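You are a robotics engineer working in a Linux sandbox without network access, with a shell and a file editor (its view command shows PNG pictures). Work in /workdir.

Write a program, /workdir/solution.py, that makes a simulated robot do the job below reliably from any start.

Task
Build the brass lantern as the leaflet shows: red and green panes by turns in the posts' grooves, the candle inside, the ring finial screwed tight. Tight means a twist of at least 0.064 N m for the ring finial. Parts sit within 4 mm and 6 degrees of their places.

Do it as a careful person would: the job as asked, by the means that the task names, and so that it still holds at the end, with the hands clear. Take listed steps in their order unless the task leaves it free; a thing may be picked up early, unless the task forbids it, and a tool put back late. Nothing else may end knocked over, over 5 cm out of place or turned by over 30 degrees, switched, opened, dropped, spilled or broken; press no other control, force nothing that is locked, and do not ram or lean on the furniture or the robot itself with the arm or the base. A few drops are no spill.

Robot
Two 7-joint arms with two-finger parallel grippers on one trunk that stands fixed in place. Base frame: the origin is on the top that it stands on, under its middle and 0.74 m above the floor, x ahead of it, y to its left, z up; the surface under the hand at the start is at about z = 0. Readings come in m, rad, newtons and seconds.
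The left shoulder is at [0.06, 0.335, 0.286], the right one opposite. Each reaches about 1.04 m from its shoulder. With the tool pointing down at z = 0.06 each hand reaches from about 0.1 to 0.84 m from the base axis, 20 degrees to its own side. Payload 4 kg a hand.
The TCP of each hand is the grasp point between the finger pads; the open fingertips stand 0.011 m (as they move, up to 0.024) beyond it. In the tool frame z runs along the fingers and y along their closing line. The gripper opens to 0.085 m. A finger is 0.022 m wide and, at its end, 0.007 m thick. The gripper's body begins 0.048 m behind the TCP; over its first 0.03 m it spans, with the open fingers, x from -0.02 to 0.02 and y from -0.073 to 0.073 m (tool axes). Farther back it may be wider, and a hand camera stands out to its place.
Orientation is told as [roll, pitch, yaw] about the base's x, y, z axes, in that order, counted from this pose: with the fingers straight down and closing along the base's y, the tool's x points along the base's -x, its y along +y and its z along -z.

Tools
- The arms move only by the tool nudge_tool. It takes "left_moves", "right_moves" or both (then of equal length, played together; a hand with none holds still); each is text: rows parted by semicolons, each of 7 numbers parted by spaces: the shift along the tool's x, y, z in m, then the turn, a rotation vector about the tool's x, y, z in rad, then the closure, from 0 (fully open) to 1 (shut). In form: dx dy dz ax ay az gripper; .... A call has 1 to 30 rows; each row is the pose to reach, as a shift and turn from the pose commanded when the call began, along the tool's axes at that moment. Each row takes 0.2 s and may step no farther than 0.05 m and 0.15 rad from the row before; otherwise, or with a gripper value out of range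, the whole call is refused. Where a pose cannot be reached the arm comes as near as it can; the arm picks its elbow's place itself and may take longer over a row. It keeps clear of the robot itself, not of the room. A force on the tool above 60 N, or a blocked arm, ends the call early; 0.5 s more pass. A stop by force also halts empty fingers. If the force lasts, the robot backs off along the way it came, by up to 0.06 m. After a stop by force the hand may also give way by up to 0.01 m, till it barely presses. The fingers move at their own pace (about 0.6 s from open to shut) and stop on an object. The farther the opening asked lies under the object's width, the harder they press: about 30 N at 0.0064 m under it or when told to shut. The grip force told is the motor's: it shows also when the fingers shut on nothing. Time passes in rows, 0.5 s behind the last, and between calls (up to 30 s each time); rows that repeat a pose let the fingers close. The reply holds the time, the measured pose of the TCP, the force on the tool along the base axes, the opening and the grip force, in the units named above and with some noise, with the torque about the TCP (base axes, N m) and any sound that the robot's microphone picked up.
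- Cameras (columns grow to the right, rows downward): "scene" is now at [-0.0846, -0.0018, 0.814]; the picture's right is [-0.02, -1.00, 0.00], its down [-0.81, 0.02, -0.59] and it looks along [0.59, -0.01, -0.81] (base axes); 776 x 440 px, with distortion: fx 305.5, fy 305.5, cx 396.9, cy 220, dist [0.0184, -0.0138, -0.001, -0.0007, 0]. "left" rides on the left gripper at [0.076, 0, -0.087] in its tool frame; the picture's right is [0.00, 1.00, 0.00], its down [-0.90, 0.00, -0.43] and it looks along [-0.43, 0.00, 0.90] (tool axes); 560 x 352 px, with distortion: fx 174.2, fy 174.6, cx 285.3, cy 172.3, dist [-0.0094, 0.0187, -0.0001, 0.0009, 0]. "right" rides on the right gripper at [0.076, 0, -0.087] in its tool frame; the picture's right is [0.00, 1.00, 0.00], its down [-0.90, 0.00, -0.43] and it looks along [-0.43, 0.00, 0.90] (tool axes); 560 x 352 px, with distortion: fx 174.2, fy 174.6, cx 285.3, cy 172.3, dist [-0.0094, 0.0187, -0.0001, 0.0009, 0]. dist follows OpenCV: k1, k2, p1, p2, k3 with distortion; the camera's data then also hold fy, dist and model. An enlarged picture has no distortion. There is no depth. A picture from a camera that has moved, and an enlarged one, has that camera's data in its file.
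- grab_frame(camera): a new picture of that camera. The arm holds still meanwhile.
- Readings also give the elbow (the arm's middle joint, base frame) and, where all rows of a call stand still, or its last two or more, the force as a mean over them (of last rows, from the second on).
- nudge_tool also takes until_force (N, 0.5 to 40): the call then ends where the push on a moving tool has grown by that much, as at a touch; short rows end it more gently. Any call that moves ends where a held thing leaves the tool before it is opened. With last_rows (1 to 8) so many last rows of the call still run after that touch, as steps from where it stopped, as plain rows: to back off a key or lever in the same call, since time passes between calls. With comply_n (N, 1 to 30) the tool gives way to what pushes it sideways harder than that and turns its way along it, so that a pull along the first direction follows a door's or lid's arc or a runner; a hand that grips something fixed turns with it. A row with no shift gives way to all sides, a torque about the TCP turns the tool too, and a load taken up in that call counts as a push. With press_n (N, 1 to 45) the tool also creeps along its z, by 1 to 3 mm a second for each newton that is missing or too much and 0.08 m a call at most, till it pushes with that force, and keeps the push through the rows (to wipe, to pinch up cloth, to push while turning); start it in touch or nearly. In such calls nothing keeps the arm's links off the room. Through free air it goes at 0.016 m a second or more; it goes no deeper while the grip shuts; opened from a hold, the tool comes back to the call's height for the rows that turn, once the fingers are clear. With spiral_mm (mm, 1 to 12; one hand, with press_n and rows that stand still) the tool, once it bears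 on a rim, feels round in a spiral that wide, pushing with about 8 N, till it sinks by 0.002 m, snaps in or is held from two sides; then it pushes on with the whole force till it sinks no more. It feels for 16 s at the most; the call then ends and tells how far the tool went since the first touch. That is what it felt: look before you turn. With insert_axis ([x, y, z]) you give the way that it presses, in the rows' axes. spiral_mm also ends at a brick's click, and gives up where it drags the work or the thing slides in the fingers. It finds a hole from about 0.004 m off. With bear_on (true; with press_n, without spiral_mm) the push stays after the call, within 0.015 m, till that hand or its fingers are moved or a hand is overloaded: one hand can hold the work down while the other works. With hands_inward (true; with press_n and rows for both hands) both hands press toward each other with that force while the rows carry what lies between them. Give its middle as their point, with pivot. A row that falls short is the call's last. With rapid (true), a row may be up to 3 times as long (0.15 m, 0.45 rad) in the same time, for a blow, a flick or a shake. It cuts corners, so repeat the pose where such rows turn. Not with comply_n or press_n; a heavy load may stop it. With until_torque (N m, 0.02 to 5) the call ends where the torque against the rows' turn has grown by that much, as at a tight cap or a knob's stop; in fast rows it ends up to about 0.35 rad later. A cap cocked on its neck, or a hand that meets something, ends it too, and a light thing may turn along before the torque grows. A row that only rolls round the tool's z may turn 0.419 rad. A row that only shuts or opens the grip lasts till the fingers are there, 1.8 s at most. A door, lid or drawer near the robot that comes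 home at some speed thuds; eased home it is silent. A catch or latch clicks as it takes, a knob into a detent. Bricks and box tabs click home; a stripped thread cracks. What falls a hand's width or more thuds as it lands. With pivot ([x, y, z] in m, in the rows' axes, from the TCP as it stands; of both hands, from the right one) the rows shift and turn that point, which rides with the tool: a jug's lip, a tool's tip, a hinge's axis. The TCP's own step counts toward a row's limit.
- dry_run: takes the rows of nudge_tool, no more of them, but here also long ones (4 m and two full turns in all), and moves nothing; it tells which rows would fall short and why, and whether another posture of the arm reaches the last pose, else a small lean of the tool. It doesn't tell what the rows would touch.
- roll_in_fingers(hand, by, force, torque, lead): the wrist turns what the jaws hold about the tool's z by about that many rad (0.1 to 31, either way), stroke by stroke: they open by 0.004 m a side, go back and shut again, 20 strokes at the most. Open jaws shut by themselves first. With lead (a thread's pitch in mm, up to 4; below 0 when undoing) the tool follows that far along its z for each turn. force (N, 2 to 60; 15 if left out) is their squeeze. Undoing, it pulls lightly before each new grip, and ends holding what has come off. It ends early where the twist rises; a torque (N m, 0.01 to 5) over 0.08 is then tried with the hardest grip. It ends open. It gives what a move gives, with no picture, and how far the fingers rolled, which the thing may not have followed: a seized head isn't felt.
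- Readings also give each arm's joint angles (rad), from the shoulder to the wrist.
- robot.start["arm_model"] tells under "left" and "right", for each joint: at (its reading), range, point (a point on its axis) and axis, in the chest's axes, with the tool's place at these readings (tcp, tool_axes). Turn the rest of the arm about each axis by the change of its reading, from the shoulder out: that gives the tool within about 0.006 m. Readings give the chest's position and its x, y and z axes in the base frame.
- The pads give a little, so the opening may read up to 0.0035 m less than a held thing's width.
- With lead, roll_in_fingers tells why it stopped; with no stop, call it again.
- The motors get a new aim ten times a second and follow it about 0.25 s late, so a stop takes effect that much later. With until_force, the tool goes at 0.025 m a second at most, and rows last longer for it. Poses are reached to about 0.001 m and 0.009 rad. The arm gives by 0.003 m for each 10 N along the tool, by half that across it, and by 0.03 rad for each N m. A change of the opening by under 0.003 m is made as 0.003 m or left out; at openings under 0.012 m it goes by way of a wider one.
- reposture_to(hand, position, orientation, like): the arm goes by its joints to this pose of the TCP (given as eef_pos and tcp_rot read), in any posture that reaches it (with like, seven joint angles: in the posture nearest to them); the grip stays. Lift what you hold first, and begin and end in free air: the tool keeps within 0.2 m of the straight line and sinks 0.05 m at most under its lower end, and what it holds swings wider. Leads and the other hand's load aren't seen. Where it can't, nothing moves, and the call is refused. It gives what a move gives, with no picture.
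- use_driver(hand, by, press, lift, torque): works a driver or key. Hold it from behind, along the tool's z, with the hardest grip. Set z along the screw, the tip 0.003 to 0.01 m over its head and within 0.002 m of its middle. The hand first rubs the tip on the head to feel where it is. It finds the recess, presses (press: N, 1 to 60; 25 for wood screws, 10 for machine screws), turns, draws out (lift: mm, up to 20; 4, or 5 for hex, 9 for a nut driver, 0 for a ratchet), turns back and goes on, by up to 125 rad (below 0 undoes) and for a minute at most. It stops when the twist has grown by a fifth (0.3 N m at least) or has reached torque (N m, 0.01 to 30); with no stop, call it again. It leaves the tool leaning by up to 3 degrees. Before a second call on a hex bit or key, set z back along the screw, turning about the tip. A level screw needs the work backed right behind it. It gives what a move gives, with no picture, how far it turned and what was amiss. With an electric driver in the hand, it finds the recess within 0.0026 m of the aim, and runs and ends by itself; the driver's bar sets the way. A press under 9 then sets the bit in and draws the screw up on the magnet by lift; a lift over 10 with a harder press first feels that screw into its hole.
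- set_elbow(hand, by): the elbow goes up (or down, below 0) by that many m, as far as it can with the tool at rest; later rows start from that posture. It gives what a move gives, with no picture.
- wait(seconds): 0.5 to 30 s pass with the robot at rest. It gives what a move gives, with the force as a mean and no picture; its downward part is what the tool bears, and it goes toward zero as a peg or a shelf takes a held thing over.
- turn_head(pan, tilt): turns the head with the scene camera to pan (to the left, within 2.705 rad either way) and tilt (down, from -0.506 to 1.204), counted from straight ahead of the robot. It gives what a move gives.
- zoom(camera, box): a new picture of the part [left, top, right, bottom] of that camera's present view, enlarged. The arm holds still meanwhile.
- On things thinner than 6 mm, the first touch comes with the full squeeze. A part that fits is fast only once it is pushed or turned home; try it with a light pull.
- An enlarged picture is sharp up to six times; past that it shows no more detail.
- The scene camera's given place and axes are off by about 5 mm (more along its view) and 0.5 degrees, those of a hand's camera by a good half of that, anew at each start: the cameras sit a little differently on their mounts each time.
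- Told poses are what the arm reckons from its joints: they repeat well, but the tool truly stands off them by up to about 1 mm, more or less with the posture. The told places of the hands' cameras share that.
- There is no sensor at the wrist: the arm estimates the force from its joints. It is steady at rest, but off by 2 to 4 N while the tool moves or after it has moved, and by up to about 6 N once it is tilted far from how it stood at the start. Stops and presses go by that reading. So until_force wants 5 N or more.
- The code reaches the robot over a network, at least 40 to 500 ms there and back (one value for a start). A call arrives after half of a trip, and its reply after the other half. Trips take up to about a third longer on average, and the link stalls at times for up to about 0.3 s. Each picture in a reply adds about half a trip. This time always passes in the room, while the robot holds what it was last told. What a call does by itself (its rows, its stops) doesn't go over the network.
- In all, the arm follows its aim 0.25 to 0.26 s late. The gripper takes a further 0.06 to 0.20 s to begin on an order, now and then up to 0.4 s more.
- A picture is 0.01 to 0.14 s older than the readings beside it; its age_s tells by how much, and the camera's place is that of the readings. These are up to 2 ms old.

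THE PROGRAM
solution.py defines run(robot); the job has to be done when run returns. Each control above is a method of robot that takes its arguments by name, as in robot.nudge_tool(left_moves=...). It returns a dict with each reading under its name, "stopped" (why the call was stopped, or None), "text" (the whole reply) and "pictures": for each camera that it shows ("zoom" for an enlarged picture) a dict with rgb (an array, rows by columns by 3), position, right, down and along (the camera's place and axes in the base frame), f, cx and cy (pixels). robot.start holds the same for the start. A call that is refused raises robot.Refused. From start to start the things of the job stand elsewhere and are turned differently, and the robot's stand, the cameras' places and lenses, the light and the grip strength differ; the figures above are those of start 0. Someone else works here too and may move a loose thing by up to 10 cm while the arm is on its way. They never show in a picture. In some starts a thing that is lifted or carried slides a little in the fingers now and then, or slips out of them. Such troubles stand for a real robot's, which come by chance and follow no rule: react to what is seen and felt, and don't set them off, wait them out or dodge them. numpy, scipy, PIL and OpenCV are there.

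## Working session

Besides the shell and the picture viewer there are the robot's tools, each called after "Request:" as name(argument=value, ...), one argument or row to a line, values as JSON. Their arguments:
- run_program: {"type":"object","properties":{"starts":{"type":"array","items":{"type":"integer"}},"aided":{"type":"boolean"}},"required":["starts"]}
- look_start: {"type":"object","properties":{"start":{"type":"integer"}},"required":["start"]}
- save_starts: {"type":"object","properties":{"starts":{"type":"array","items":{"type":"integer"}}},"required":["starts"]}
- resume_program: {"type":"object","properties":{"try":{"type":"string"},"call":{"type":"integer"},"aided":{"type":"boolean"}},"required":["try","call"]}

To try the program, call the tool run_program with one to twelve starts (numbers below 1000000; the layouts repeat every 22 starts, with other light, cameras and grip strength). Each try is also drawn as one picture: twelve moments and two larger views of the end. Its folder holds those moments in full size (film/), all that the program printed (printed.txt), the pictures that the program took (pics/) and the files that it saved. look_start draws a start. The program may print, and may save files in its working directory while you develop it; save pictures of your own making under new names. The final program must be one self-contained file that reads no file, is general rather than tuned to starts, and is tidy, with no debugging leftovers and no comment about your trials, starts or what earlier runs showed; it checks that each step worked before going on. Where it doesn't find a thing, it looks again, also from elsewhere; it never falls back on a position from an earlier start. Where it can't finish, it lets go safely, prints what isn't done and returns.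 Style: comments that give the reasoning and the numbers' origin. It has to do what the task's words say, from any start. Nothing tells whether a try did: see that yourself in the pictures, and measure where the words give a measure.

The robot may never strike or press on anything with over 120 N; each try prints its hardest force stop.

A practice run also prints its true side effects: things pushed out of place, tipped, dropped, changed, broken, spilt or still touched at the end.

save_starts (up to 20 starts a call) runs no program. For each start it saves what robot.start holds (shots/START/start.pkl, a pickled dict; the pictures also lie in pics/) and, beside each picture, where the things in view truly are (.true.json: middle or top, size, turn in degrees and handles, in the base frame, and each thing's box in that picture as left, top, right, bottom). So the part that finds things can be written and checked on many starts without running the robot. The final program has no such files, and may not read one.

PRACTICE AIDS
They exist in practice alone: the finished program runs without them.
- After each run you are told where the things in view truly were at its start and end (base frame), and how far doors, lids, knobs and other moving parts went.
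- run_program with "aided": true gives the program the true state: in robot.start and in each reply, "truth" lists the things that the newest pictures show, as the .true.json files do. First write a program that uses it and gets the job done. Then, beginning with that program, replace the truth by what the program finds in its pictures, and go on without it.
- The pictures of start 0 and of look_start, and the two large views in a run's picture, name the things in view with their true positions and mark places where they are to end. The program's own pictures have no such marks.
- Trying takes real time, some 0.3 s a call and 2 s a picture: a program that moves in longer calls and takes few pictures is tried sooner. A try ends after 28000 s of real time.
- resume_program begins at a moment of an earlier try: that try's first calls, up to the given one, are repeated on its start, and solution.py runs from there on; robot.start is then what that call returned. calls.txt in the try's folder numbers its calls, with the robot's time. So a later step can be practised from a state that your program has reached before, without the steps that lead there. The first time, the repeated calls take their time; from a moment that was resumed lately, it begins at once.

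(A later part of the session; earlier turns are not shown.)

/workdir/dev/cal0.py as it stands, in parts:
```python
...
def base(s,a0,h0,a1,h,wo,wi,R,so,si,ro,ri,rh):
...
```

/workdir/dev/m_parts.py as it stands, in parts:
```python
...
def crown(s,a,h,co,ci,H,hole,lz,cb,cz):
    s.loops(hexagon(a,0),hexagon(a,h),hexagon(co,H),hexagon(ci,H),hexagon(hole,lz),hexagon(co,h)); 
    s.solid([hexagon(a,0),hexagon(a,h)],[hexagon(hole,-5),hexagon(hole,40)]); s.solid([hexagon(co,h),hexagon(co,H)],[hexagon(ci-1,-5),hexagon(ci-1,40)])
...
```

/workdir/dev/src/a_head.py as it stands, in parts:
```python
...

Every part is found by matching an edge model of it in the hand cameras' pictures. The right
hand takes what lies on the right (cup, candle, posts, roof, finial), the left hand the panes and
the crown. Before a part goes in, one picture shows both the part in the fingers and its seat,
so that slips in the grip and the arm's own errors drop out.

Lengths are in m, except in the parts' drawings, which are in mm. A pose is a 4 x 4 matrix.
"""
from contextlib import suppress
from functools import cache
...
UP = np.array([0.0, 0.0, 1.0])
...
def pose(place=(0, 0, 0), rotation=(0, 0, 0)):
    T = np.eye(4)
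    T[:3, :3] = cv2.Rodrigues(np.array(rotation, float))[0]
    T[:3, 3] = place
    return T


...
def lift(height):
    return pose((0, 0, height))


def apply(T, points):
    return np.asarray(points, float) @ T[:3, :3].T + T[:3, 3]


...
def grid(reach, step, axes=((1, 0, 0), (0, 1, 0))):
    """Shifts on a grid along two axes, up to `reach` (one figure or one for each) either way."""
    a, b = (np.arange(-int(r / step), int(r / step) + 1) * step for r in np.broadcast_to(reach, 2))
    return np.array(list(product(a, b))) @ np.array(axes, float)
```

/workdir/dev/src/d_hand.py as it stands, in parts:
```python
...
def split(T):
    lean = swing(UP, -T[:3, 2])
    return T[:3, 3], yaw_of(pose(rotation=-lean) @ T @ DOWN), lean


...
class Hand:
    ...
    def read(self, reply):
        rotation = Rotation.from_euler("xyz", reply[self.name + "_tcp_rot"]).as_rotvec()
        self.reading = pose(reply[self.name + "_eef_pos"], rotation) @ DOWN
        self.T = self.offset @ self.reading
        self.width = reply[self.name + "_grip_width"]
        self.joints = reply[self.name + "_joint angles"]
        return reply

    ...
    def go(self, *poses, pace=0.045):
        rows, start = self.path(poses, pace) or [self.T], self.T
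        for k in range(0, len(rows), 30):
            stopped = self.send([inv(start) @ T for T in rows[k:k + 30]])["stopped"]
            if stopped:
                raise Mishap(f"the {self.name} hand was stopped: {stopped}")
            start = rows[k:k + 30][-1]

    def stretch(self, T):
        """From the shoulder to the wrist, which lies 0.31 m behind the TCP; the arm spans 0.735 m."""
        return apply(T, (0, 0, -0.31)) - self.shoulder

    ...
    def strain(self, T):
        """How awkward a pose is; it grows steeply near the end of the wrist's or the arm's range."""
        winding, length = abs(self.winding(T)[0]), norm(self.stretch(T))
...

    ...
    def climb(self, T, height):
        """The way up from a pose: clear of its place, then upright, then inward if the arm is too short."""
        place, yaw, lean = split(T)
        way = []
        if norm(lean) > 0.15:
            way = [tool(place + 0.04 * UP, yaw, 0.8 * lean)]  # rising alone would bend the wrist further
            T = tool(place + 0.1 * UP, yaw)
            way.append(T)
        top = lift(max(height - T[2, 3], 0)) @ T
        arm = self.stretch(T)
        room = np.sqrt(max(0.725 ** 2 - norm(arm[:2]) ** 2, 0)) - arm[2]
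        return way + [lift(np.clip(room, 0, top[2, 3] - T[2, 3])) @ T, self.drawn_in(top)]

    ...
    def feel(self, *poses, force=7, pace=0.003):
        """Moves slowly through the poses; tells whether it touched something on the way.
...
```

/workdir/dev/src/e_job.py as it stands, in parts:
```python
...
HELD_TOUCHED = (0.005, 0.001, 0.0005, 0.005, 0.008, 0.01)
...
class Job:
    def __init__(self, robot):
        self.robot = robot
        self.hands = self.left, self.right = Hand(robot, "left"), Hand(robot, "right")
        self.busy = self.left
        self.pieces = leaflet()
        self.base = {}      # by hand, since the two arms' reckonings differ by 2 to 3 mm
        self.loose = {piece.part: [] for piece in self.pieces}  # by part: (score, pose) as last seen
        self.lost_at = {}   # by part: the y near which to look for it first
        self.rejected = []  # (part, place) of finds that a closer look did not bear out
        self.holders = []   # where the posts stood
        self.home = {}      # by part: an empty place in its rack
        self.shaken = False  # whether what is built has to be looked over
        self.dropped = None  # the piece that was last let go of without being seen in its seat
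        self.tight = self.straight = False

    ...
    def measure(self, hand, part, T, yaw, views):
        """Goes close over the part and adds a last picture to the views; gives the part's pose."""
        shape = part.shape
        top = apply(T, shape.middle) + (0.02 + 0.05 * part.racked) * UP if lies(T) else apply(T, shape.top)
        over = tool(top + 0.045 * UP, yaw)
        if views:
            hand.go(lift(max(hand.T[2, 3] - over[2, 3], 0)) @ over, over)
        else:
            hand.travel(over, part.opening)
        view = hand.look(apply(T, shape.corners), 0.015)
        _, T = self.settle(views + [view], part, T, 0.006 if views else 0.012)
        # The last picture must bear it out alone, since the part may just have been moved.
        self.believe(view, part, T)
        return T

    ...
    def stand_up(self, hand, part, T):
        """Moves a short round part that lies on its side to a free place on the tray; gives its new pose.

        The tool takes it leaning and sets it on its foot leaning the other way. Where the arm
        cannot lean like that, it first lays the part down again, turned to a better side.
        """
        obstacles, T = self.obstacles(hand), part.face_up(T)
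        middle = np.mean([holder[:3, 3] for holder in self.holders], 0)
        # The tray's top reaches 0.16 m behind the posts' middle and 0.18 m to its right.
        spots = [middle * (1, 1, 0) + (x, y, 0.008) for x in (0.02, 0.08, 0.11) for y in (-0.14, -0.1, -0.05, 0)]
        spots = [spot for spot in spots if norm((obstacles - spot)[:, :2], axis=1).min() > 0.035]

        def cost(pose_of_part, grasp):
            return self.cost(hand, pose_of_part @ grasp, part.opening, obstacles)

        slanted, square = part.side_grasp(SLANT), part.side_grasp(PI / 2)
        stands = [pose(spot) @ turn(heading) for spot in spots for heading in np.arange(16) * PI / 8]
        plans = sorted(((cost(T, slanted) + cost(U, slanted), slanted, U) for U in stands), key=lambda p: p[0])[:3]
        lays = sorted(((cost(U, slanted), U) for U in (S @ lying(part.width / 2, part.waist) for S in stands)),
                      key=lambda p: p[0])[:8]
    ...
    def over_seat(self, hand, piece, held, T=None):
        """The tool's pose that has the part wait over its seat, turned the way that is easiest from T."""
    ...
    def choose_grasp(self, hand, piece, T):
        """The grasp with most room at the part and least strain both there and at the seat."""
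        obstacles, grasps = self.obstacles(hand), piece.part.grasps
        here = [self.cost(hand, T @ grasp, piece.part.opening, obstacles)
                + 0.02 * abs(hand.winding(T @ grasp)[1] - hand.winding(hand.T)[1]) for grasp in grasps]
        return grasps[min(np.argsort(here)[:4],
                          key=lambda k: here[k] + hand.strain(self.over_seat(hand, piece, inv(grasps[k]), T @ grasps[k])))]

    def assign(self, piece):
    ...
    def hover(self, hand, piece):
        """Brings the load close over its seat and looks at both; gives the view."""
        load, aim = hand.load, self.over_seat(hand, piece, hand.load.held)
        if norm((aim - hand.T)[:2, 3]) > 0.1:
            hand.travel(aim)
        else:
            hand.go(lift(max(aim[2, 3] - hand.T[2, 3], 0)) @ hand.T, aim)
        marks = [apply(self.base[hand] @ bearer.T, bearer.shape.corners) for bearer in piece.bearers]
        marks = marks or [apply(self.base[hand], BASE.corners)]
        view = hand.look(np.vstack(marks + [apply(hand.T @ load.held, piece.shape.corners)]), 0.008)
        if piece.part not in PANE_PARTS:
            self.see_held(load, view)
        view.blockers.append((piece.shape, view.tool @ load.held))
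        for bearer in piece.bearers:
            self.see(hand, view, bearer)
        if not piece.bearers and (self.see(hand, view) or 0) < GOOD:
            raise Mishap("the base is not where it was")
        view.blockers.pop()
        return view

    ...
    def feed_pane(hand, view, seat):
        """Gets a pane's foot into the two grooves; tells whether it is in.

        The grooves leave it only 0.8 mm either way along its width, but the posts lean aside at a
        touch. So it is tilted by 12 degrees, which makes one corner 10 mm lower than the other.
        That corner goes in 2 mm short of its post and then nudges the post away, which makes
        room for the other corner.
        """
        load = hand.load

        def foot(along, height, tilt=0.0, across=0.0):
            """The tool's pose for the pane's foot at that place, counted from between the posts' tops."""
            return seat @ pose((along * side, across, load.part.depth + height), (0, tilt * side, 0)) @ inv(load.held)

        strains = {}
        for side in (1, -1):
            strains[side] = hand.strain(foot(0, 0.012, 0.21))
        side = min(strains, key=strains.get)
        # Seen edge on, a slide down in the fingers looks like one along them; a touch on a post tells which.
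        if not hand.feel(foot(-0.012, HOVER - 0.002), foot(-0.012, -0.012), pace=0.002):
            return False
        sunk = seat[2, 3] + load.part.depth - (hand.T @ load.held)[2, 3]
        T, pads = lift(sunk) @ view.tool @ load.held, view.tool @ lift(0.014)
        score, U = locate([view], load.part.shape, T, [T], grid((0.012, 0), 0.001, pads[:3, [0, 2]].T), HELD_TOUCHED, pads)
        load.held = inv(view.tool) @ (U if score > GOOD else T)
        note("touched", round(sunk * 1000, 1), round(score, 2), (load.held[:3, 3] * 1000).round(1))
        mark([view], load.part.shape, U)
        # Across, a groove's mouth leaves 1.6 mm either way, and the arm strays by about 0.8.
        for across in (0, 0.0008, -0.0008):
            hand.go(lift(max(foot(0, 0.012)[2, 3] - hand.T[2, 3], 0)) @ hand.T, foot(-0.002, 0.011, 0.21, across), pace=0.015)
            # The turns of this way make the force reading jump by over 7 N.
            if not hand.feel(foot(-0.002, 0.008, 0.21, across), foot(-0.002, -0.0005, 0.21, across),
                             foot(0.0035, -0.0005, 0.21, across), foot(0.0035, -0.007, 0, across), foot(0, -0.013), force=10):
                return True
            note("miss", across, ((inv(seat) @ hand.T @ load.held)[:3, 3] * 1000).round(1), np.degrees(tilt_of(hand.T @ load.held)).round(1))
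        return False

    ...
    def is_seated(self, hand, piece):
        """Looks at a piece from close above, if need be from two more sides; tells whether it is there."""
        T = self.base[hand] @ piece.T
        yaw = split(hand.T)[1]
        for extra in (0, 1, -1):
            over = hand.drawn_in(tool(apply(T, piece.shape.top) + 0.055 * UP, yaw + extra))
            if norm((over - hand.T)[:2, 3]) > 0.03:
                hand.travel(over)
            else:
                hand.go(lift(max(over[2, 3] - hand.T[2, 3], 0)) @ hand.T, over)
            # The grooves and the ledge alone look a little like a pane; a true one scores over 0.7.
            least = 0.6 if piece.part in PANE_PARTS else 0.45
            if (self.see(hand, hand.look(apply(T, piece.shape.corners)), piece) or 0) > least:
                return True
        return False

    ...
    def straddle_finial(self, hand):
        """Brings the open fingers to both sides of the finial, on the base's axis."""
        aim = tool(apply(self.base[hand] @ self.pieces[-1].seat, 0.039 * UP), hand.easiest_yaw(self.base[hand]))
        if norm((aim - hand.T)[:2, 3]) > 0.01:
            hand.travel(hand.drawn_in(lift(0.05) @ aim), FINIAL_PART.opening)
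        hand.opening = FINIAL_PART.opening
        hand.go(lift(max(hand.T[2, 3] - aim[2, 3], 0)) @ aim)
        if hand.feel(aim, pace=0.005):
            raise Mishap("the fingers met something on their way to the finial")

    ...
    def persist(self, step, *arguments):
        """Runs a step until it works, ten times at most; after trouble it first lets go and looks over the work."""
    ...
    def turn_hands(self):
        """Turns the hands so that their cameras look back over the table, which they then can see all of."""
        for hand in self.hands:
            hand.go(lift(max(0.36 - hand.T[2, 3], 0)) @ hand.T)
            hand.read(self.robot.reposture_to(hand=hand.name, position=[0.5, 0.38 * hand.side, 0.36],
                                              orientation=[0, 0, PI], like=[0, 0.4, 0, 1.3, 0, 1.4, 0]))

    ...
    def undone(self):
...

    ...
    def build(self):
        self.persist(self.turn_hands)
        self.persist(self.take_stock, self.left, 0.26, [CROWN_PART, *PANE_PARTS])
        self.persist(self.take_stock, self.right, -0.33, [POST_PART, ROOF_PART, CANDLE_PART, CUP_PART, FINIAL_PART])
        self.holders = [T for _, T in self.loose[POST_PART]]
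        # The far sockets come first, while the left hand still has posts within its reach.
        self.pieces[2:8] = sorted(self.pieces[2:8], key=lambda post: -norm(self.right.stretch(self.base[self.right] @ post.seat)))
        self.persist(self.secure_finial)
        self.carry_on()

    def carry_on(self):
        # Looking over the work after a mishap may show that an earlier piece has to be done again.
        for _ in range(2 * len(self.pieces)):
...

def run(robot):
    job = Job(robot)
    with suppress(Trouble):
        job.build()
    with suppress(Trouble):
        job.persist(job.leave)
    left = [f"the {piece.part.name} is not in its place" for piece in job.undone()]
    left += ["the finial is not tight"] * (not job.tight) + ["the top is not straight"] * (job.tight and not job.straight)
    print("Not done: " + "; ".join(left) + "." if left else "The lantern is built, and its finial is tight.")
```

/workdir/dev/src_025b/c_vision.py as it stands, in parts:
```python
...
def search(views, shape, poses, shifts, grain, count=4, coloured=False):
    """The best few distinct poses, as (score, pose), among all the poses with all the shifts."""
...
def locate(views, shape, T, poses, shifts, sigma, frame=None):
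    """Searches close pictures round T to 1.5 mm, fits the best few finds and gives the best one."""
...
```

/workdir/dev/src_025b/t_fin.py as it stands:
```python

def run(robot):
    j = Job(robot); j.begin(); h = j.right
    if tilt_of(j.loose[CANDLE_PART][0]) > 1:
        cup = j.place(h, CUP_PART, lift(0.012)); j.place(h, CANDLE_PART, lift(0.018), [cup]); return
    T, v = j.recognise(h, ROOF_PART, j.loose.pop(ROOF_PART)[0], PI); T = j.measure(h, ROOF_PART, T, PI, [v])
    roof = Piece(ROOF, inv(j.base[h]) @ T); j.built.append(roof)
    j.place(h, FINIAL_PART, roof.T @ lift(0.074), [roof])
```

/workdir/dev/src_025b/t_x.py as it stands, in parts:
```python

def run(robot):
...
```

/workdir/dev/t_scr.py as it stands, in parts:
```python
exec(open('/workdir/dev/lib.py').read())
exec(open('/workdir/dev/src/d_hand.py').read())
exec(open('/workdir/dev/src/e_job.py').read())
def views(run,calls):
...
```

```bash
cd /workdir; python3 - <<'E'
p='/workdir/dev/src/e_job.py'; s=open(p).read()
def rep(a,b):
    global s
    assert s.count(a)==1,(s.count(a),a)
    s=s.replace(a,b)
rep('''        spots = [middle * (1, 1, 0) + (x, y, 0.008) for x in (0.02, 0.08, 0.11) for y in (-0.14, -0.1, -0.05, 0)]
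''','''        spots = [middle * (1, 1, 0) + (x, y, 0.008)
                 for x, y in product(np.linspace(0.02, 0.13, 5), np.linspace(-0.15, 0.03, 7))]
''')
rep('''        def foot(along, height, tilt=0.0, across=0.0):
            """The tool's pose for the pane's foot at that place, counted from between the posts' tops."""
            return seat @ pose((along * side, across, load.part.depth + height), (0, tilt * side, 0)) @ inv(load.held)

        strains = {}
        for side in (1, -1):
            strains[side] = hand.strain(foot(0, 0.012, 0.21))
        side = min(strains, key=strains.get)
''','''        mouth, tilt = seat @ lift(load.part.depth), np.radians(12)
        side = min((1, -1), key=lambda s: hand.strain(mouth @ pose(0.012 * UP, (0, tilt * s, 0)) @ inv(load.held)))

        def foot(along, height, angle=0.0, across=0.0):
            """The tool's pose for the pane's foot at that place, counted from between the posts' tops."""
            return mouth @ pose((along * side, across, height), (0, angle * side, 0)) @ inv(load.held)

'''.replace("        mouth, tilt","        mouth, tilt",1))
rep('''        load = hand.load

        mouth, tilt''','''        load = hand.load
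        mouth, tilt''')
rep('''        sunk = seat[2, 3] + load.part.depth - (hand.T @ load.held)[2, 3]''','''        sunk = (mouth - hand.T @ load.held)[2, 3]''')
rep('''        score, U = locate([view], load.part.shape, T, [T], grid((0.012, 0), 0.001, pads[:3, [0, 2]].T), HELD_TOUCHED, pads)
''','''        slides = grid((0.012, 0), 0.001, pads[:3, [0, 2]].T)
        score, U = locate([view], load.part.shape, T, [T], slides, HELD_TOUCHED, pads)
''')
rep('''            hand.go(lift(max(foot(0, 0.012)[2, 3] - hand.T[2, 3], 0)) @ hand.T, foot(-0.002, 0.011, 0.21, across), pace=0.015)
            # The turns of this way make the force reading jump by over 7 N.
            if not hand.feel(foot(-0.002, 0.008, 0.21, across), foot(-0.002, -0.0005, 0.21, across),
                             foot(0.0035, -0.0005, 0.21, across), foot(0.0035, -0.007, 0, across), foot(0, -0.013), force=10):
''','''            hand.go(raised(hand.T, foot(0, 0.012)), foot(-0.002, 0.011, tilt, across), pace=0.015)
            way = ((-0.002, 0.008, tilt), (-0.002, -0.0005, tilt), (0.0035, -0.0005, tilt), (0.0035, -0.007, 0))
            # The turns of this way make the force reading jump by over 7 N.
            if not hand.feel(*(foot(*step, across) for step in way), foot(0, -0.013), force=10):
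''')
rep('''hand.go(lift(max(hand.T[2, 3] - over[2, 3], 0)) @ over, over)''','''hand.go(raised(over, hand.T), over)''')
rep('''hand.go(lift(max(aim[2, 3] - hand.T[2, 3], 0)) @ hand.T, aim)''','''hand.go(raised(hand.T, aim), aim)''')
rep('''hand.go(lift(max(over[2, 3] - hand.T[2, 3], 0)) @ hand.T, over)''','''hand.go(raised(hand.T, over), over)''')
rep('''hand.go(lift(max(hand.T[2, 3] - aim[2, 3], 0)) @ aim)''','''hand.go(raised(aim, hand.T))''')
rep('''hand.go(lift(max(0.36 - hand.T[2, 3], 0)) @ hand.T)''','''hand.go(raised(hand.T, lift(0.36)))''')
rep('''        self.base = {}      # by hand, since the two arms' reckonings differ by 2 to 3 mm''','''        self.base = {}      # its pose by hand, since the two arms' reckonings differ by 2 to 3 mm''')
rep('''    left = [f"the {piece.part.name} is not in its place" for piece in job.undone()]
    left += ["the finial is not tight"] * (not job.tight) + ["the top is not straight"] * (job.tight and not job.straight)
    print("Not done: " + "; ".join(left) + "." if left else "The lantern is built, and its finial is tight.")
''','''    print(job.report())
''')
rep('''

def run(robot):''','''
    def report(self):
        missing = Counter(piece.part.name for piece in self.undone())
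        if missing:
            return "Not done. Not in place: " + ", ".join(f"{count} x {name}" for name, count in missing.items()) + "."
        if not self.tight:
            return "Not done: the finial is not tight."
        if not self.straight:
            return "Not done: crown and roof are not straight on the posts."
        return "The lantern is built, and its finial is tight."


def run(robot):''')
open(p,'w').write(s)
p='/workdir/dev/src/a_head.py'; s=open(p).read()
rep('''from contextlib''','''from collections import Counter
from contextlib''')
rep('''def apply(T, points):''','''def raised(T, other):
    """The pose lifted to the other's height, if it is lower than that."""
    return lift(max(other[2, 3] - T[2, 3], 0)) @ T


def apply(T, points):''')
rep('''Every part is found by matching an edge model of it in the hand cameras' pictures. The right
hand takes what lies on the right (cup, candle, posts, roof, finial), the left hand the panes and
the crown. Before a part goes in, one picture shows both the part in the fingers and its seat,
so that slips in the grip and the arm's own errors drop out.
''','''Every part is found by matching an edge model of it in the hand cameras' pictures, and is fetched
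by the hand that reaches both it and its seat best. Before a part goes in, one picture shows both
the part in the fingers and its seat, so that slips in the grip and the arm's own errors drop out.
It then goes in by feel, and another picture checks that it sits. After any trouble the hands let
go, the work is looked over, the part is looked for anew and the step is done again.
''')
open(p,'w').write(s)
p='/workdir/dev/src/d_hand.py'; s=open(p).read()
rep('''        top = lift(max(height - T[2, 3], 0)) @ T''','''        top = raised(T, lift(height))''')
open(p,'w').write(s)
E
grep -n 'lift(max' dev/src/[a-e]_*.py; awk 'length>120{print FILENAME": "FNR": "length}' dev/src/[a-e]_*.py; sed -n '/def feed_pane/,/def insert/p' dev/src/e_job.py; cat dev/src/t_gen.py | tail -22 | cut -c1-200
```

```text
dev/src/a_head.py:60:    return lift(max(other[2, 3] - T[2, 3], 0)) @ T
dev/src/e_job.py:450:        giver.go(lift(max(giver.T[2, 3] - above[2, 3], 0.03)) @ above, above)
dev/src/e_job.py: 311: 144
dev/src/e_job.py: 489: 123
dev/src/e_job.py: 540: 167
dev/src/e_job.py: 558: 168
dev/src/e_job.py: 625: 141
dev/src/e_job.py: 846: 130
    def feed_pane(hand, view, seat):
        """Gets a pane's foot into the two grooves; tells whether it is in.

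        The grooves leave it only 0.8 mm either way along its width, but the posts lean aside at a
        touch. So it is tilted by 12 degrees, which makes one corner 10 mm lower than the other.
        That corner goes in 2 mm short of its post and then nudges the post away, which makes
        room for the other corner.
        """
        load = hand.load
        mouth, tilt = seat @ lift(load.part.depth), np.radians(12)
        side = min((1, -1), key=lambda s: hand.strain(mouth @ pose(0.012 * UP, (0, tilt * s, 0)) @ inv(load.held)))

        def foot(along, height, angle=0.0, across=0.0):
            """The tool's pose for the pane's foot at that place, counted from between the posts' tops."""
            return mouth @ pose((along * side, across, height), (0, angle * side, 0)) @ inv(load.held)

        # Seen edge on, a slide down in the fingers looks like one along them; a touch on a post tells which.
        if not hand.feel(foot(-0.012, HOVER - 0.002), foot(-0.012, -0.012), pace=0.002):
            return False
        sunk = (mouth - hand.T @ load.held)[2, 3]
        T, pads = lift(sunk) @ view.tool @ load.held, view.tool @ lift(0.014)
        slides = grid((0.012, 0), 0.001, pads[:3, [0, 2]].T)
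        score, U = locate([view], load.part.shape, T, [T], slides, HELD_TOUCHED, pads)
        load.held = inv(view.tool) @ (U if score > GOOD else T)
        note("touched", round(sunk * 1000, 1), round(score, 2), (load.held[:3, 3] * 1000).round(1))
        mark([view], load.part.shape, U)
        # Across, a groove's mouth leaves 1.6 mm either way, and the arm strays by about 0.8.
        for across in (0, 0.0008, -0.0008):
            hand.go(raised(hand.T, foot(0, 0.012)), foot(-0.002, 0.011, tilt, across), pace=0.015)
            way = ((-0.002, 0.008, tilt), (-0.002, -0.0005, tilt), (0.0035, -0.0005, tilt), (0.0035, -0.007, 0))
            # The turns of this way make the force reading jump by over 7 N.
            if not hand.feel(*(foot(*step, across) for step in way), foot(0, -0.013), force=10):
                return True
            note("miss", across, ((inv(seat) @ hand.T @ load.held)[:3, 3] * 1000).round(1), np.degrees(tilt_of(hand.T @ load.held)).round(1))
        return False

    def insert(self, hand, piece):
        return seat @ pose((along, across, load.part.depth + height), (0, tilt, 0)) @ inv(load.held)
    def where():
        D = inv(seat) @ hand.T @ load.held
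        return "%s %s" % ((D[:3, 3] * 1000).round(1), np.degrees(rotation_of(D)).round(1))
    side = min((1, -1), key=lambda side: hand.strain(foot(0, 0.012, 0.21 * side)))
    if not hand.feel(foot(-0.012 * side, HOVER - 0.002), foot(-0.012 * side, -0.012), pace=0.002): return False
    sunk = seat[2, 3] + load.part.depth - (hand.T @ load.held)[2, 3]
    T, pads = lift(sunk) @ view.tool @ load.held, view.tool @ lift(0.014)
    score, U = locate([view], load.part.shape, T, [T], grid((0.012, 0), 0.001, pads[:3, [0, 2]].T), HELD_TOUCHED, pads)
    load.held = inv(view.tool) @ (U if score > GOOD else T); tilt = 0.21 * side
    for across in (0, 0.0012, -0.0012, 0.0024, -0.0024, 0):
        hand.go(lift(max(foot(0, 0.012)[2, 3] - hand.T[2, 3], 0)) @ hand.T, foot(-0.002 * side, 0.011, tilt, across), pace=0.015)
        pre = where()
        hit = hand.feel(foot(-0.002 * side, 0.008, tilt, across), foot(-0.002 * side, -0.0005, tilt, across),
                        foot(0.004 * side, -0.0005, tilt, across), foot(0.004 * side, -0.007, 0, across), foot(0, -0.013))
        note("FEED side", side, "across", across * 1000, "HIT" if hit else "ok ", "pre", pre, "end", where())
        if hit: hand.look(apply(seat, [(-0.03, 0, 0.104), (0.03, 0, 0.104)]), 0.004)
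    return not hit
Job.feed_pane = staticmethod(feed)
def run(robot):
    j = restore(robot, S6)
    for _ in range(4): j.place_next()
```

```bash
cd /workdir; python3 - <<'E'
p='/workdir/dev/src/e_job.py'; s=open(p).read()
def rep(a,b):
    global s
    assert s.count(a)==1,(s.count(a),a)
    s=s.replace(a,b)
rep('''        return grasps[min(np.argsort(here)[:4],
                          key=lambda k: here[k] + hand.strain(self.over_seat(hand, piece, inv(grasps[k]), T @ grasps[k])))]
''','''        both = {k: here[k] + hand.strain(self.over_seat(hand, piece, inv(grasps[k]), T @ grasps[k]))
                for k in np.argsort(here)[:4]}
        return grasps[min(both, key=both.get)]
''')
rep('''        self.pieces[2:8] = sorted(self.pieces[2:8], key=lambda post: -norm(self.right.stretch(self.base[self.right] @ post.seat)))
        self.persist(self.secure_finial)
        self.carry_on()

    def carry_on(self):
''','''        base = self.base[self.right]
        self.pieces[2:8] = sorted(self.pieces[2:8], key=lambda post: -norm(self.right.stretch(base @ post.seat)))
        self.persist(self.secure_finial)
        self.assemble()

    def assemble(self):
''')
open(p,'w').write(s)
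E
sed -i 's/carry_on/assemble/' dev/src/t_a.py dev/src/t_fin.py dev/src/t_x.py
cat > dev/final.py <<'E'
import re
src=''.join(open(f'/workdir/dev/src/{n}.py').read() for n in ('a_head','b_shapes','c_vision','d_hand','e_job'))
out=[l for l in src.split('\n') if not re.search(r'(^\s*|: |; )(note|mark|dump)\(',l)]
open('/workdir/dev/final_solution.py','w').write('\n'.join(out))
print(len(src.split('\n'))-len(out),'lines stripped;',len(out),'left')
E
python3 dev/final.py; grep -n 'note(\|mark(\|dump(\|show(' dev/final_solution.py; awk 'length>120{print FNR": "length}' dev/final_solution.py; dev/build.sh
```

```text
23 lines stripped; 1680 left
```

Request:
run_program(
  starts=[78,79,80,81,85,71,74,84],
)

```text
start 78: the program ran to its end; ended at 989 s after 414 calls; force stops 0; side effects: none; picture: runs/026_start78/film.png
truly, at the start (base frame, m): lantern base middle [0.483, 0.014, 0.013], turned -137.0 degrees; grooved post middle [0.401, -0.26, 0.067], turned 0.0 degrees; grooved post middle [0.401, -0.207, 0.067], turned 0.0 degrees; grooved post middle [0.4, -0.154, 0.067], turned 0.0 degrees; grooved post middle [0.457, -0.26, 0.067], turned 0.0 degrees; grooved post middle [0.457, -0.207, 0.067], turned 0.0 degrees; grooved post middle [0.456, -0.154, 0.067], turned 0.0 degrees; red pane middle [0.564, 0.191, 0.058], turned 92.0 degrees; green pane middle [0.494, 0.189, 0.058], turned 92.0 degrees; red pane middle [0.529, 0.19, 0.058], turned 92.0 degrees; green pane middle [0.424, 0.187, 0.058], turned 92.0 degrees; red pane middle [0.389, 0.186, 0.058], turned 92.0 degrees; green pane middle [0.459, 0.188, 0.058], turned 92.0 degrees; candle cup middle [0.574, -0.425, 0.014], turned -177.0 degrees; lantern candle middle [0.545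, -0.28, 0.039], turned 90.0 degrees; lantern crown middle [0.469, 0.402, 0.022], turned -91.0 degrees
truly, at the end (base frame, m): lantern base middle [0.483, 0.014, 0.013], turned -137.0 degrees; grooved post middle [0.527, 0.055, 0.071], turned 42.0 degrees; grooved post middle [0.439, -0.026, 0.071], turned -138.0 degrees; grooved post middle [0.496, -0.044, 0.071], turned -78.0 degrees; grooved post middle [0.54, -0.003, 0.071], turned -18.0 degrees; grooved post middle [0.426, 0.032, 0.071], turned 162.0 degrees; grooved post middle [0.47, 0.073, 0.071], turned 102.0 degrees; red pane middle [0.431, 0.003, 0.076], turned 102.0 degrees; green pane middle [0.535, 0.026, 0.076], turned 102.0 degrees; red pane middle [0.499, 0.065, 0.076], turned 164.0 degrees; green pane middle [0.447, 0.054, 0.076], turned 43.0 degrees; red pane middle [0.519, -0.025, 0.076], turned 43.0 degrees; green pane middle [0.467, -0.036, 0.076], turned 163.0 degrees; candle cup middle [0.484, 0.014, 0.026], turned -134.0 degrees; lantern candle middle [0.483, 0.014, 0.049], turned 103.0 degrees; lantern crown middle [0.483, 0.015, 0.134], turned -79.0 degrees
Trouble: the post slipped out of the right hand.
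Trouble: the green pane slipped out of the left hand.
Trouble: the finial is not where it was seen.
The lantern is built, and its finial is tight.

start 79: the program ran to its end; ended at 586 s after 283 calls; force stops 0; side effects: none; picture: runs/026_start79/film.png
truly, at the start (base frame, m): lantern base middle [0.566, 0.012, 0.013], turned 147.0 degrees; grooved post middle [0.449, -0.274, 0.067], turned 0.0 degrees; grooved post middle [0.449, -0.221, 0.067], turned 0.0 degrees; grooved post middle [0.449, -0.168, 0.067], turned 0.0 degrees; grooved post middle [0.505, -0.274, 0.067], turned 0.0 degrees; grooved post middle [0.505, -0.221, 0.067], turned 0.0 degrees; grooved post middle [0.505, -0.168, 0.067], turned 0.0 degrees; red pane middle [0.62, 0.225, 0.058], turned 87.0 degrees; green pane middle [0.55, 0.229, 0.058], turned 87.0 degrees; red pane middle [0.585, 0.227, 0.058], turned 87.0 degrees; green pane middle [0.48, 0.233, 0.058], turned 87.0 degrees; red pane middle [0.445, 0.234, 0.058], turned 87.0 degrees; green pane middle [0.515, 0.231, 0.058], turned 87.0 degrees; candle cup middle [0.549, -0.389, 0.022], turned -139.0 degrees; lantern candle middle [0.564, -0.289, 0.039], turned -31.0 degrees; lantern crown middle [0.495, 0.359, 0.022], turned -21.0 degrees
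truly, at the end (base frame, m): lantern base middle [0.566, 0.012, 0.013], turned 147.0 degrees; grooved post middle [0.449, -0.274, 0.067], turned 0.0 degrees; grooved post middle [0.449, -0.221, 0.067], turned 0.0 degrees; grooved post middle [0.449, -0.168, 0.067], turned 0.0 degrees; grooved post middle [0.505, -0.274, 0.067], turned 0.0 degrees; grooved post middle [0.505, -0.221, 0.067], turned 0.0 degrees; grooved post middle [0.505, -0.168, 0.067], turned 0.0 degrees; red pane middle [0.62, 0.225, 0.058], turned 87.0 degrees; green pane middle [0.55, 0.229, 0.058], turned 87.0 degrees; red pane middle [0.585, 0.227, 0.058], turned 87.0 degrees; green pane middle [0.476, 0.228, 0.058], turned 87.0 degrees; red pane middle [0.449, 0.229, 0.058], turned 87.0 degrees; green pane middle [0.515, 0.23, 0.058], turned 87.0 degrees; candle cup middle [0.586, 0.029, 0.031], turned -122.0 degrees; lantern candle middle [0.549, -0.007, 0.032], turned -40.0 degrees; lantern crown middle [0.495, 0.359, 0.022], turned -21.0 degrees
Trouble: the finial slipped out of the right hand.
Trouble: the cup slipped out of the right hand.
Trouble: the candle is not in its seat.
Trouble: the cup is not in its seat.
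Trouble: the cup is not where it was seen.
Trouble: the cup is not where it was seen.
Trouble: the cup is not where it was seen.
Trouble: the cup is not where it was seen.
Trouble: the cup is not where it was seen.
Trouble: the cup is not where it was seen.
Trouble: the cup is not where it was seen.
Not done. Not in place: 1 x cup, 1 x candle, 6 x post, 3 x red pane, 3 x green pane, 1 x crown, 1 x roof, 1 x finial.

start 80: the program ran to its end; ended at 407 s after 154 calls; force stops 0; side effects: none; picture: runs/026_start80/film.png
truly, at the start (base frame, m): lantern base middle [0.578, 0.02, 0.013], turned -43.0 degrees; grooved post middle [0.451, -0.26, 0.067], turned 0.0 degrees; grooved post middle [0.451, -0.207, 0.067], turned 0.0 degrees; grooved post middle [0.45, -0.154, 0.067], turned 0.0 degrees; grooved post middle [0.507, -0.26, 0.067], turned 0.0 degrees; grooved post middle [0.507, -0.207, 0.067], turned 0.0 degrees; grooved post middle [0.506, -0.154, 0.067], turned 0.0 degrees; red pane middle [0.617, 0.19, 0.058], turned 90.0 degrees; green pane middle [0.547, 0.19, 0.058], turned 90.0 degrees; red pane middle [0.582, 0.19, 0.058], turned 90.0 degrees; green pane middle [0.477, 0.19, 0.058], turned 90.0 degrees; red pane middle [0.442, 0.19, 0.058], turned 90.0 degrees; green pane middle [0.512, 0.19, 0.058], turned 90.0 degrees; candle cup middle [0.661, -0.388, 0.014], turned -14.0 degrees; lantern candle middle [0.618, -0.281, 0.039], turned 161.0 degrees; lantern crown middle [0.455, 0.353, 0.022], turned -145.0 degrees
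truly, at the end (base frame, m): lantern base middle [0.578, 0.02, 0.013], turned -43.0 degrees; grooved post middle [0.451, -0.26, 0.067], turned 0.0 degrees; grooved post middle [0.451, -0.207, 0.067], turned 0.0 degrees; grooved post middle [0.45, -0.154, 0.067], turned 0.0 degrees; grooved post middle [0.507, -0.26, 0.067], turned 0.0 degrees; grooved post middle [0.507, -0.207, 0.067], turned 0.0 degrees; grooved post middle [0.506, -0.154, 0.067], turned 0.0 degrees; red pane middle [0.617, 0.19, 0.058], turned 90.0 degrees; green pane middle [0.547, 0.19, 0.058], turned 90.0 degrees; red pane middle [0.582, 0.19, 0.058], turned 90.0 degrees; green pane middle [0.477, 0.19, 0.058], turned 90.0 degrees; red pane middle [0.442, 0.19, 0.058], turned 90.0 degrees; green pane middle [0.512, 0.19, 0.058], turned 90.0 degrees; candle cup middle [0.661, -0.388, 0.014], turned -14.0 degrees; lantern candle middle [0.618, -0.281, 0.039], turned 161.0 degrees; lantern crown middle [0.455, 0.353, 0.022], turned -145.0 degrees
Trouble: the right hand cannot reach its aim.
Trouble: the right hand cannot reach its aim.
Trouble: the right hand cannot reach its aim.
Trouble: the right hand cannot reach its aim.
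Trouble: the right hand cannot reach its aim.
Trouble: the right hand cannot reach its aim.
Trouble: the right hand cannot reach its aim.
Trouble: the right hand cannot reach its aim.
Trouble: the right hand cannot reach its aim.
Trouble: the right hand cannot reach its aim.
Not done. Not in place: 1 x cup, 1 x candle, 6 x post, 3 x red pane, 3 x green pane, 1 x crown, 1 x roof, 1 x finial.

start 81: the program ran to its end; ended at 1125 s after 423 calls; force stops 0; side effects: none; picture: runs/026_start81/film.png
truly, at the start (base frame, m): lantern base middle [0.477, 0.053, 0.013], turned 89.0 degrees; grooved post middle [0.451, -0.21, 0.067], turned 0.0 degrees; grooved post middle [0.45, -0.157, 0.067], turned 0.0 degrees; grooved post middle [0.45, -0.104, 0.067], turned 0.0 degrees; grooved post middle [0.507, -0.21, 0.067], turned 0.0 degrees; grooved post middle [0.506, -0.157, 0.067], turned 0.0 degrees; grooved post middle [0.506, -0.104, 0.067], turned 0.0 degrees; red pane middle [0.611, 0.249, 0.058], turned 85.0 degrees; green pane middle [0.541, 0.255, 0.058], turned 85.0 degrees; red pane middle [0.576, 0.252, 0.058], turned 85.0 degrees; green pane middle [0.471, 0.261, 0.058], turned 85.0 degrees; red pane middle [0.436, 0.264, 0.058], turned 85.0 degrees; green pane middle [0.506, 0.258, 0.058], turned 85.0 degrees; candle cup middle [0.673, -0.369, 0.014], turned -17.0 degrees; lantern candle middle [0.653, -0.238, 0.031], turned -151.0 degrees; lantern crown middle [0.554, 0.404, 0.022], turned 112.0 degrees
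truly, at the end (base frame, m): lantern base middle [0.533, 0.037, 0.013], turned 88.0 degrees; grooved post middle [0.585, 0.065, 0.071], turned 27.0 degrees; grooved post middle [0.535, 0.097, 0.071], turned 87.0 degrees; grooved post middle [0.583, 0.005, 0.071], turned -33.0 degrees; grooved post middle [0.482, 0.069, 0.071], turned 147.0 degrees; grooved post middle [0.531, -0.023, 0.071], turned -92.0 degrees; grooved post middle [0.48, 0.009, 0.071], turned -153.0 degrees; red pane middle [0.558, -0.01, 0.076], turned 27.0 degrees; green pane middle [0.586, 0.035, 0.076], turned 87.0 degrees; red pane middle [0.479, 0.039, 0.076], turned 87.0 degrees; green pane middle [0.508, 0.084, 0.076], turned 27.0 degrees; red pane middle [0.561, 0.082, 0.076], turned 147.0 degrees; green pane middle [0.505, -0.008, 0.076], turned 148.0 degrees; candle cup middle [0.533, 0.037, 0.026], turned -2.0 degrees; lantern candle middle [0.534, 0.037, 0.049], turned -124.0 degrees; lantern crown middle [0.533, 0.037, 0.134], turned 87.0 degrees
Trouble: the base is not where it was seen.
Trouble: the green pane slipped out of the left hand.
Trouble: the fingers missed the green pane.
Trouble: the fingers missed the green pane.
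The lantern is built, and its finial is tight.

start 85: the program ran to its end; ended at 952 s after 388 calls; force stops 0; side effects: none; picture: runs/026_start85/film.png
truly, at the start (base frame, m): lantern base middle [0.416, 0.052, 0.013], turned 39.0 degrees; grooved post middle [0.4, -0.21, 0.067], turned 0.0 degrees; grooved post middle [0.4, -0.157, 0.067], turned 0.0 degrees; grooved post middle [0.4, -0.104, 0.067], turned 0.0 degrees; grooved post middle [0.456, -0.21, 0.067], turned 0.0 degrees; grooved post middle [0.456, -0.157, 0.067], turned 0.0 degrees; grooved post middle [0.456, -0.104, 0.067], turned 0.0 degrees; red pane middle [0.573, 0.265, 0.058], turned 89.0 degrees; green pane middle [0.503, 0.267, 0.058], turned 89.0 degrees; red pane middle [0.538, 0.266, 0.058], turned 89.0 degrees; green pane middle [0.433, 0.268, 0.058], turned 89.0 degrees; red pane middle [0.398, 0.269, 0.058], turned 89.0 degrees; green pane middle [0.468, 0.267, 0.058], turned 89.0 degrees; candle cup middle [0.639, -0.359, 0.014], turned 131.0 degrees; lantern candle middle [0.566, -0.237, 0.039], turned 92.0 degrees; lantern crown middle [0.452, 0.417, 0.022], turned 89.0 degrees
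truly, at the end (base frame, m): lantern base middle [0.416, 0.052, 0.013], turned 39.0 degrees; grooved post middle [0.36, 0.073, 0.071], turned 159.0 degrees; grooved post middle [0.425, -0.007, 0.071], turned -81.0 degrees; grooved post middle [0.37, 0.014, 0.071], turned -140.0 degrees; grooved post middle [0.462, 0.09, 0.071], turned 39.0 degrees; grooved post middle [0.406, 0.111, 0.071], turned 99.0 degrees; grooved post middle [0.472, 0.031, 0.071], turned -21.0 degrees; red pane middle [0.363, 0.043, 0.076], turned 99.0 degrees; green pane middle [0.397, 0.002, 0.076], turned 159.0 degrees; red pane middle [0.434, 0.102, 0.076], turned 159.0 degrees; green pane middle [0.382, 0.093, 0.076], turned 39.0 degrees; red pane middle [0.449, 0.011, 0.076], turned 39.0 degrees; green pane middle [0.468, 0.06, 0.076], turned 99.0 degrees; candle cup middle [0.417, 0.052, 0.026], turned 170.0 degrees; lantern candle middle [0.416, 0.052, 0.049], turned 102.0 degrees; lantern crown middle [0.416, 0.052, 0.134], turned 98.0 degrees
Trouble: the fingers missed the red pane.
Trouble: the fingers missed the red pane.
Trouble: the fingers missed the red pane.
The lantern is built, and its finial is tight.

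start 71: the program ran to its end; ended at 1059 s after 385 calls; force stops 0; side effects: none; picture: runs/026_start71/film.png
truly, at the start (base frame, m): lantern base middle [0.525, -0.027, 0.013], turned 30.0 degrees; grooved post middle [0.451, -0.31, 0.067], turned 0.0 degrees; grooved post middle [0.451, -0.257, 0.067], turned 0.0 degrees; grooved post middle [0.451, -0.204, 0.067], turned 0.0 degrees; grooved post middle [0.507, -0.31, 0.067], turned 0.0 degrees; grooved post middle [0.507, -0.257, 0.067], turned 0.0 degrees; grooved post middle [0.507, -0.204, 0.067], turned 0.0 degrees; red pane middle [0.613, 0.136, 0.058], turned 86.0 degrees; green pane middle [0.543, 0.141, 0.058], turned 86.0 degrees; red pane middle [0.578, 0.139, 0.058], turned 86.0 degrees; green pane middle [0.473, 0.145, 0.058], turned 86.0 degrees; red pane middle [0.438, 0.147, 0.058], turned 86.0 degrees; green pane middle [0.508, 0.143, 0.058], turned 86.0 degrees; candle cup middle [0.651, -0.378, 0.019], turned -81.0 degrees; lantern candle middle [0.68, -0.299, 0.01], turned 90.0 degrees; lantern crown middle [0.45, 0.325, 0.02], turned -172.0 degrees
truly, at the end (base frame, m): lantern base middle [0.525, -0.027, 0.013], turned 29.0 degrees; grooved post middle [0.576, 0.002, 0.071], turned 29.0 degrees; grooved post middle [0.525, 0.033, 0.071], turned 89.0 degrees; grooved post middle [0.576, -0.058, 0.071], turned -31.0 degrees; grooved post middle [0.473, 0.003, 0.071], turned 149.0 degrees; grooved post middle [0.524, -0.087, 0.071], turned -91.0 degrees; grooved post middle [0.473, -0.057, 0.071], turned -150.0 degrees; red pane middle [0.551, -0.073, 0.076], turned 29.0 degrees; green pane middle [0.578, -0.028, 0.076], turned 89.0 degrees; red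 pane middle [0.471, -0.027, 0.076], turned 89.0 degrees; green pane middle [0.499, 0.019, 0.076], turned 29.0 degrees; red pane middle [0.551, 0.019, 0.076], turned 149.0 degrees; green pane middle [0.498, -0.073, 0.076], turned 149.0 degrees; candle cup middle [0.526, -0.027, 0.026], turned -66.0 degrees; lantern candle middle [0.526, -0.027, 0.049], turned -92.0 degrees; lantern crown middle [0.525, -0.027, 0.134], turned -152.0 degrees
Trouble: the fingers met something on their way to the finial.
Trouble: the fingers met something on their way to the finial.
The lantern is built, and its finial is tight.

start 74: the program ran to its end; ended at 781 s after 359 calls; force stops 0; side effects: none; picture: runs/026_start74/film.png
truly, at the start (base frame, m): lantern base middle [0.572, 0.063, 0.013], turned 117.0 degrees; grooved post middle [0.451, -0.21, 0.067], turned 0.0 degrees; grooved post middle [0.45, -0.157, 0.067], turned 0.0 degrees; grooved post middle [0.45, -0.104, 0.067], turned 0.0 degrees; grooved post middle [0.507, -0.21, 0.067], turned 0.0 degrees; grooved post middle [0.506, -0.157, 0.067], turned 0.0 degrees; grooved post middle [0.506, -0.104, 0.067], turned 0.0 degrees; red pane middle [0.62, 0.244, 0.058], turned 89.0 degrees; green pane middle [0.55, 0.245, 0.058], turned 89.0 degrees; red pane middle [0.585, 0.244, 0.058], turned 89.0 degrees; green pane middle [0.48, 0.246, 0.058], turned 89.0 degrees; red pane middle [0.445, 0.246, 0.058], turned 89.0 degrees; green pane middle [0.515, 0.245, 0.058], turned 89.0 degrees; candle cup middle [0.687, -0.357, 0.014], turned 28.0 degrees; lantern candle middle [0.595, -0.23, 0.039], turned 90.0 degrees; lantern crown middle [0.585, 0.426, 0.022], turned 151.0 degrees
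truly, at the end (base frame, m): lantern base middle [0.572, 0.063, 0.013], turned 117.0 degrees; grooved post middle [0.546, 0.116, 0.071], turned 117.0 degrees; grooved post middle [0.599, 0.009, 0.071], turned -64.0 degrees; grooved post middle [0.605, 0.112, 0.071], turned 58.0 degrees; grooved post middle [0.512, 0.066, 0.071], turned 177.0 degrees; grooved post middle [0.539, 0.013, 0.071], turned -122.0 degrees; grooved post middle [0.632, 0.059, 0.071], turned -4.0 degrees; red pane middle [0.448, -0.137, 0.019], turned 89.0 degrees; green pane middle [0.531, 0.324, 0.033], turned -146.0 degrees; red pane middle [0.524, 0.04, 0.076], turned 115.0 degrees; green pane middle [0.528, 0.093, 0.076], turned 55.0 degrees; red pane middle [0.576, 0.116, 0.076], turned 176.0 degrees; green pane middle [0.569, 0.01, 0.076], turned 176.0 degrees; candle cup middle [0.572, 0.062, 0.026], turned 41.0 degrees; lantern candle middle [0.571, 0.061, 0.049], turned 116.0 degrees; lantern crown middle [0.578, 0.428, 0.022], turned 146.0 degrees
Trouble: the red pane slipped out of the left hand.
Trouble: the red pane slipped out of the left hand.
Trouble: the red pane is not where it was seen.
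Trouble: the red pane is not where it was seen.
Trouble: the red pane is not where it was seen.
Trouble: the red pane is not where it was seen.
Trouble: the fingers missed the red pane.
Trouble: the right hand was stopped: stopped in row 10 (left hand): the held thing left the tool; the commanded pose is now the measured one.
Trouble: the red pane slipped out of the left hand.
Trouble: the red pane is not where it was seen.
Not done. Not in place: 1 x red pane, 1 x green pane, 1 x crown, 1 x roof, 1 x finial.

start 84: the program ran to its end; ended at 878 s after 358 calls; force stops 0; side effects: none; picture: runs/026_start84/film.png
truly, at the start (base frame, m): lantern base middle [0.558, 0.011, 0.013], turned -68.0 degrees; grooved post middle [0.451, -0.26, 0.067], turned 0.0 degrees; grooved post middle [0.451, -0.207, 0.067], turned 0.0 degrees; grooved post middle [0.45, -0.154, 0.067], turned 0.0 degrees; grooved post middle [0.507, -0.26, 0.067], turned 0.0 degrees; grooved post middle [0.507, -0.207, 0.067], turned 0.0 degrees; grooved post middle [0.506, -0.154, 0.067], turned 0.0 degrees; red pane middle [0.612, 0.186, 0.058], turned 87.0 degrees; green pane middle [0.542, 0.189, 0.058], turned 87.0 degrees; red pane middle [0.577, 0.188, 0.058], turned 87.0 degrees; green pane middle [0.472, 0.192, 0.058], turned 87.0 degrees; red pane middle [0.437, 0.194, 0.058], turned 87.0 degrees; green pane middle [0.507, 0.191, 0.058], turned 87.0 degrees; candle cup middle [0.68, -0.378, 0.014], turned -150.0 degrees; lantern candle middle [0.678, -0.29, 0.011], turned 90.0 degrees; lantern crown middle [0.593, 0.373, 0.021], turned 16.0 degrees
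truly, at the end (base frame, m): lantern base middle [0.558, 0.011, 0.013], turned -68.0 degrees; grooved post middle [0.594, 0.058, 0.071], turned 51.0 degrees; grooved post middle [0.617, 0.002, 0.071], turned -9.0 degrees; grooved post middle [0.535, 0.066, 0.071], turned 112.0 degrees; grooved post middle [0.58, -0.044, 0.071], turned -68.0 degrees; grooved post middle [0.498, 0.019, 0.071], turned 171.0 degrees; grooved post middle [0.521, -0.036, 0.071], turned -128.0 degrees; red pane middle [0.6, -0.022, 0.076], turned 52.0 degrees; green pane middle [0.607, 0.031, 0.076], turned 112.0 degrees; red pane middle [0.508, -0.009, 0.076], turned 111.0 degrees; green pane middle [0.516, 0.043, 0.076], turned 52.0 degrees; red pane middle [0.564, 0.064, 0.076], turned 173.0 degrees; green pane middle [0.55, -0.042, 0.076], turned 172.0 degrees; candle cup middle [0.558, 0.011, 0.026], turned -128.0 degrees; lantern candle middle [0.559, 0.011, 0.049], turned -78.0 degrees; lantern crown middle [0.558, 0.011, 0.134], turned -10.0 degrees
The lantern is built, and its finial is tight.
```

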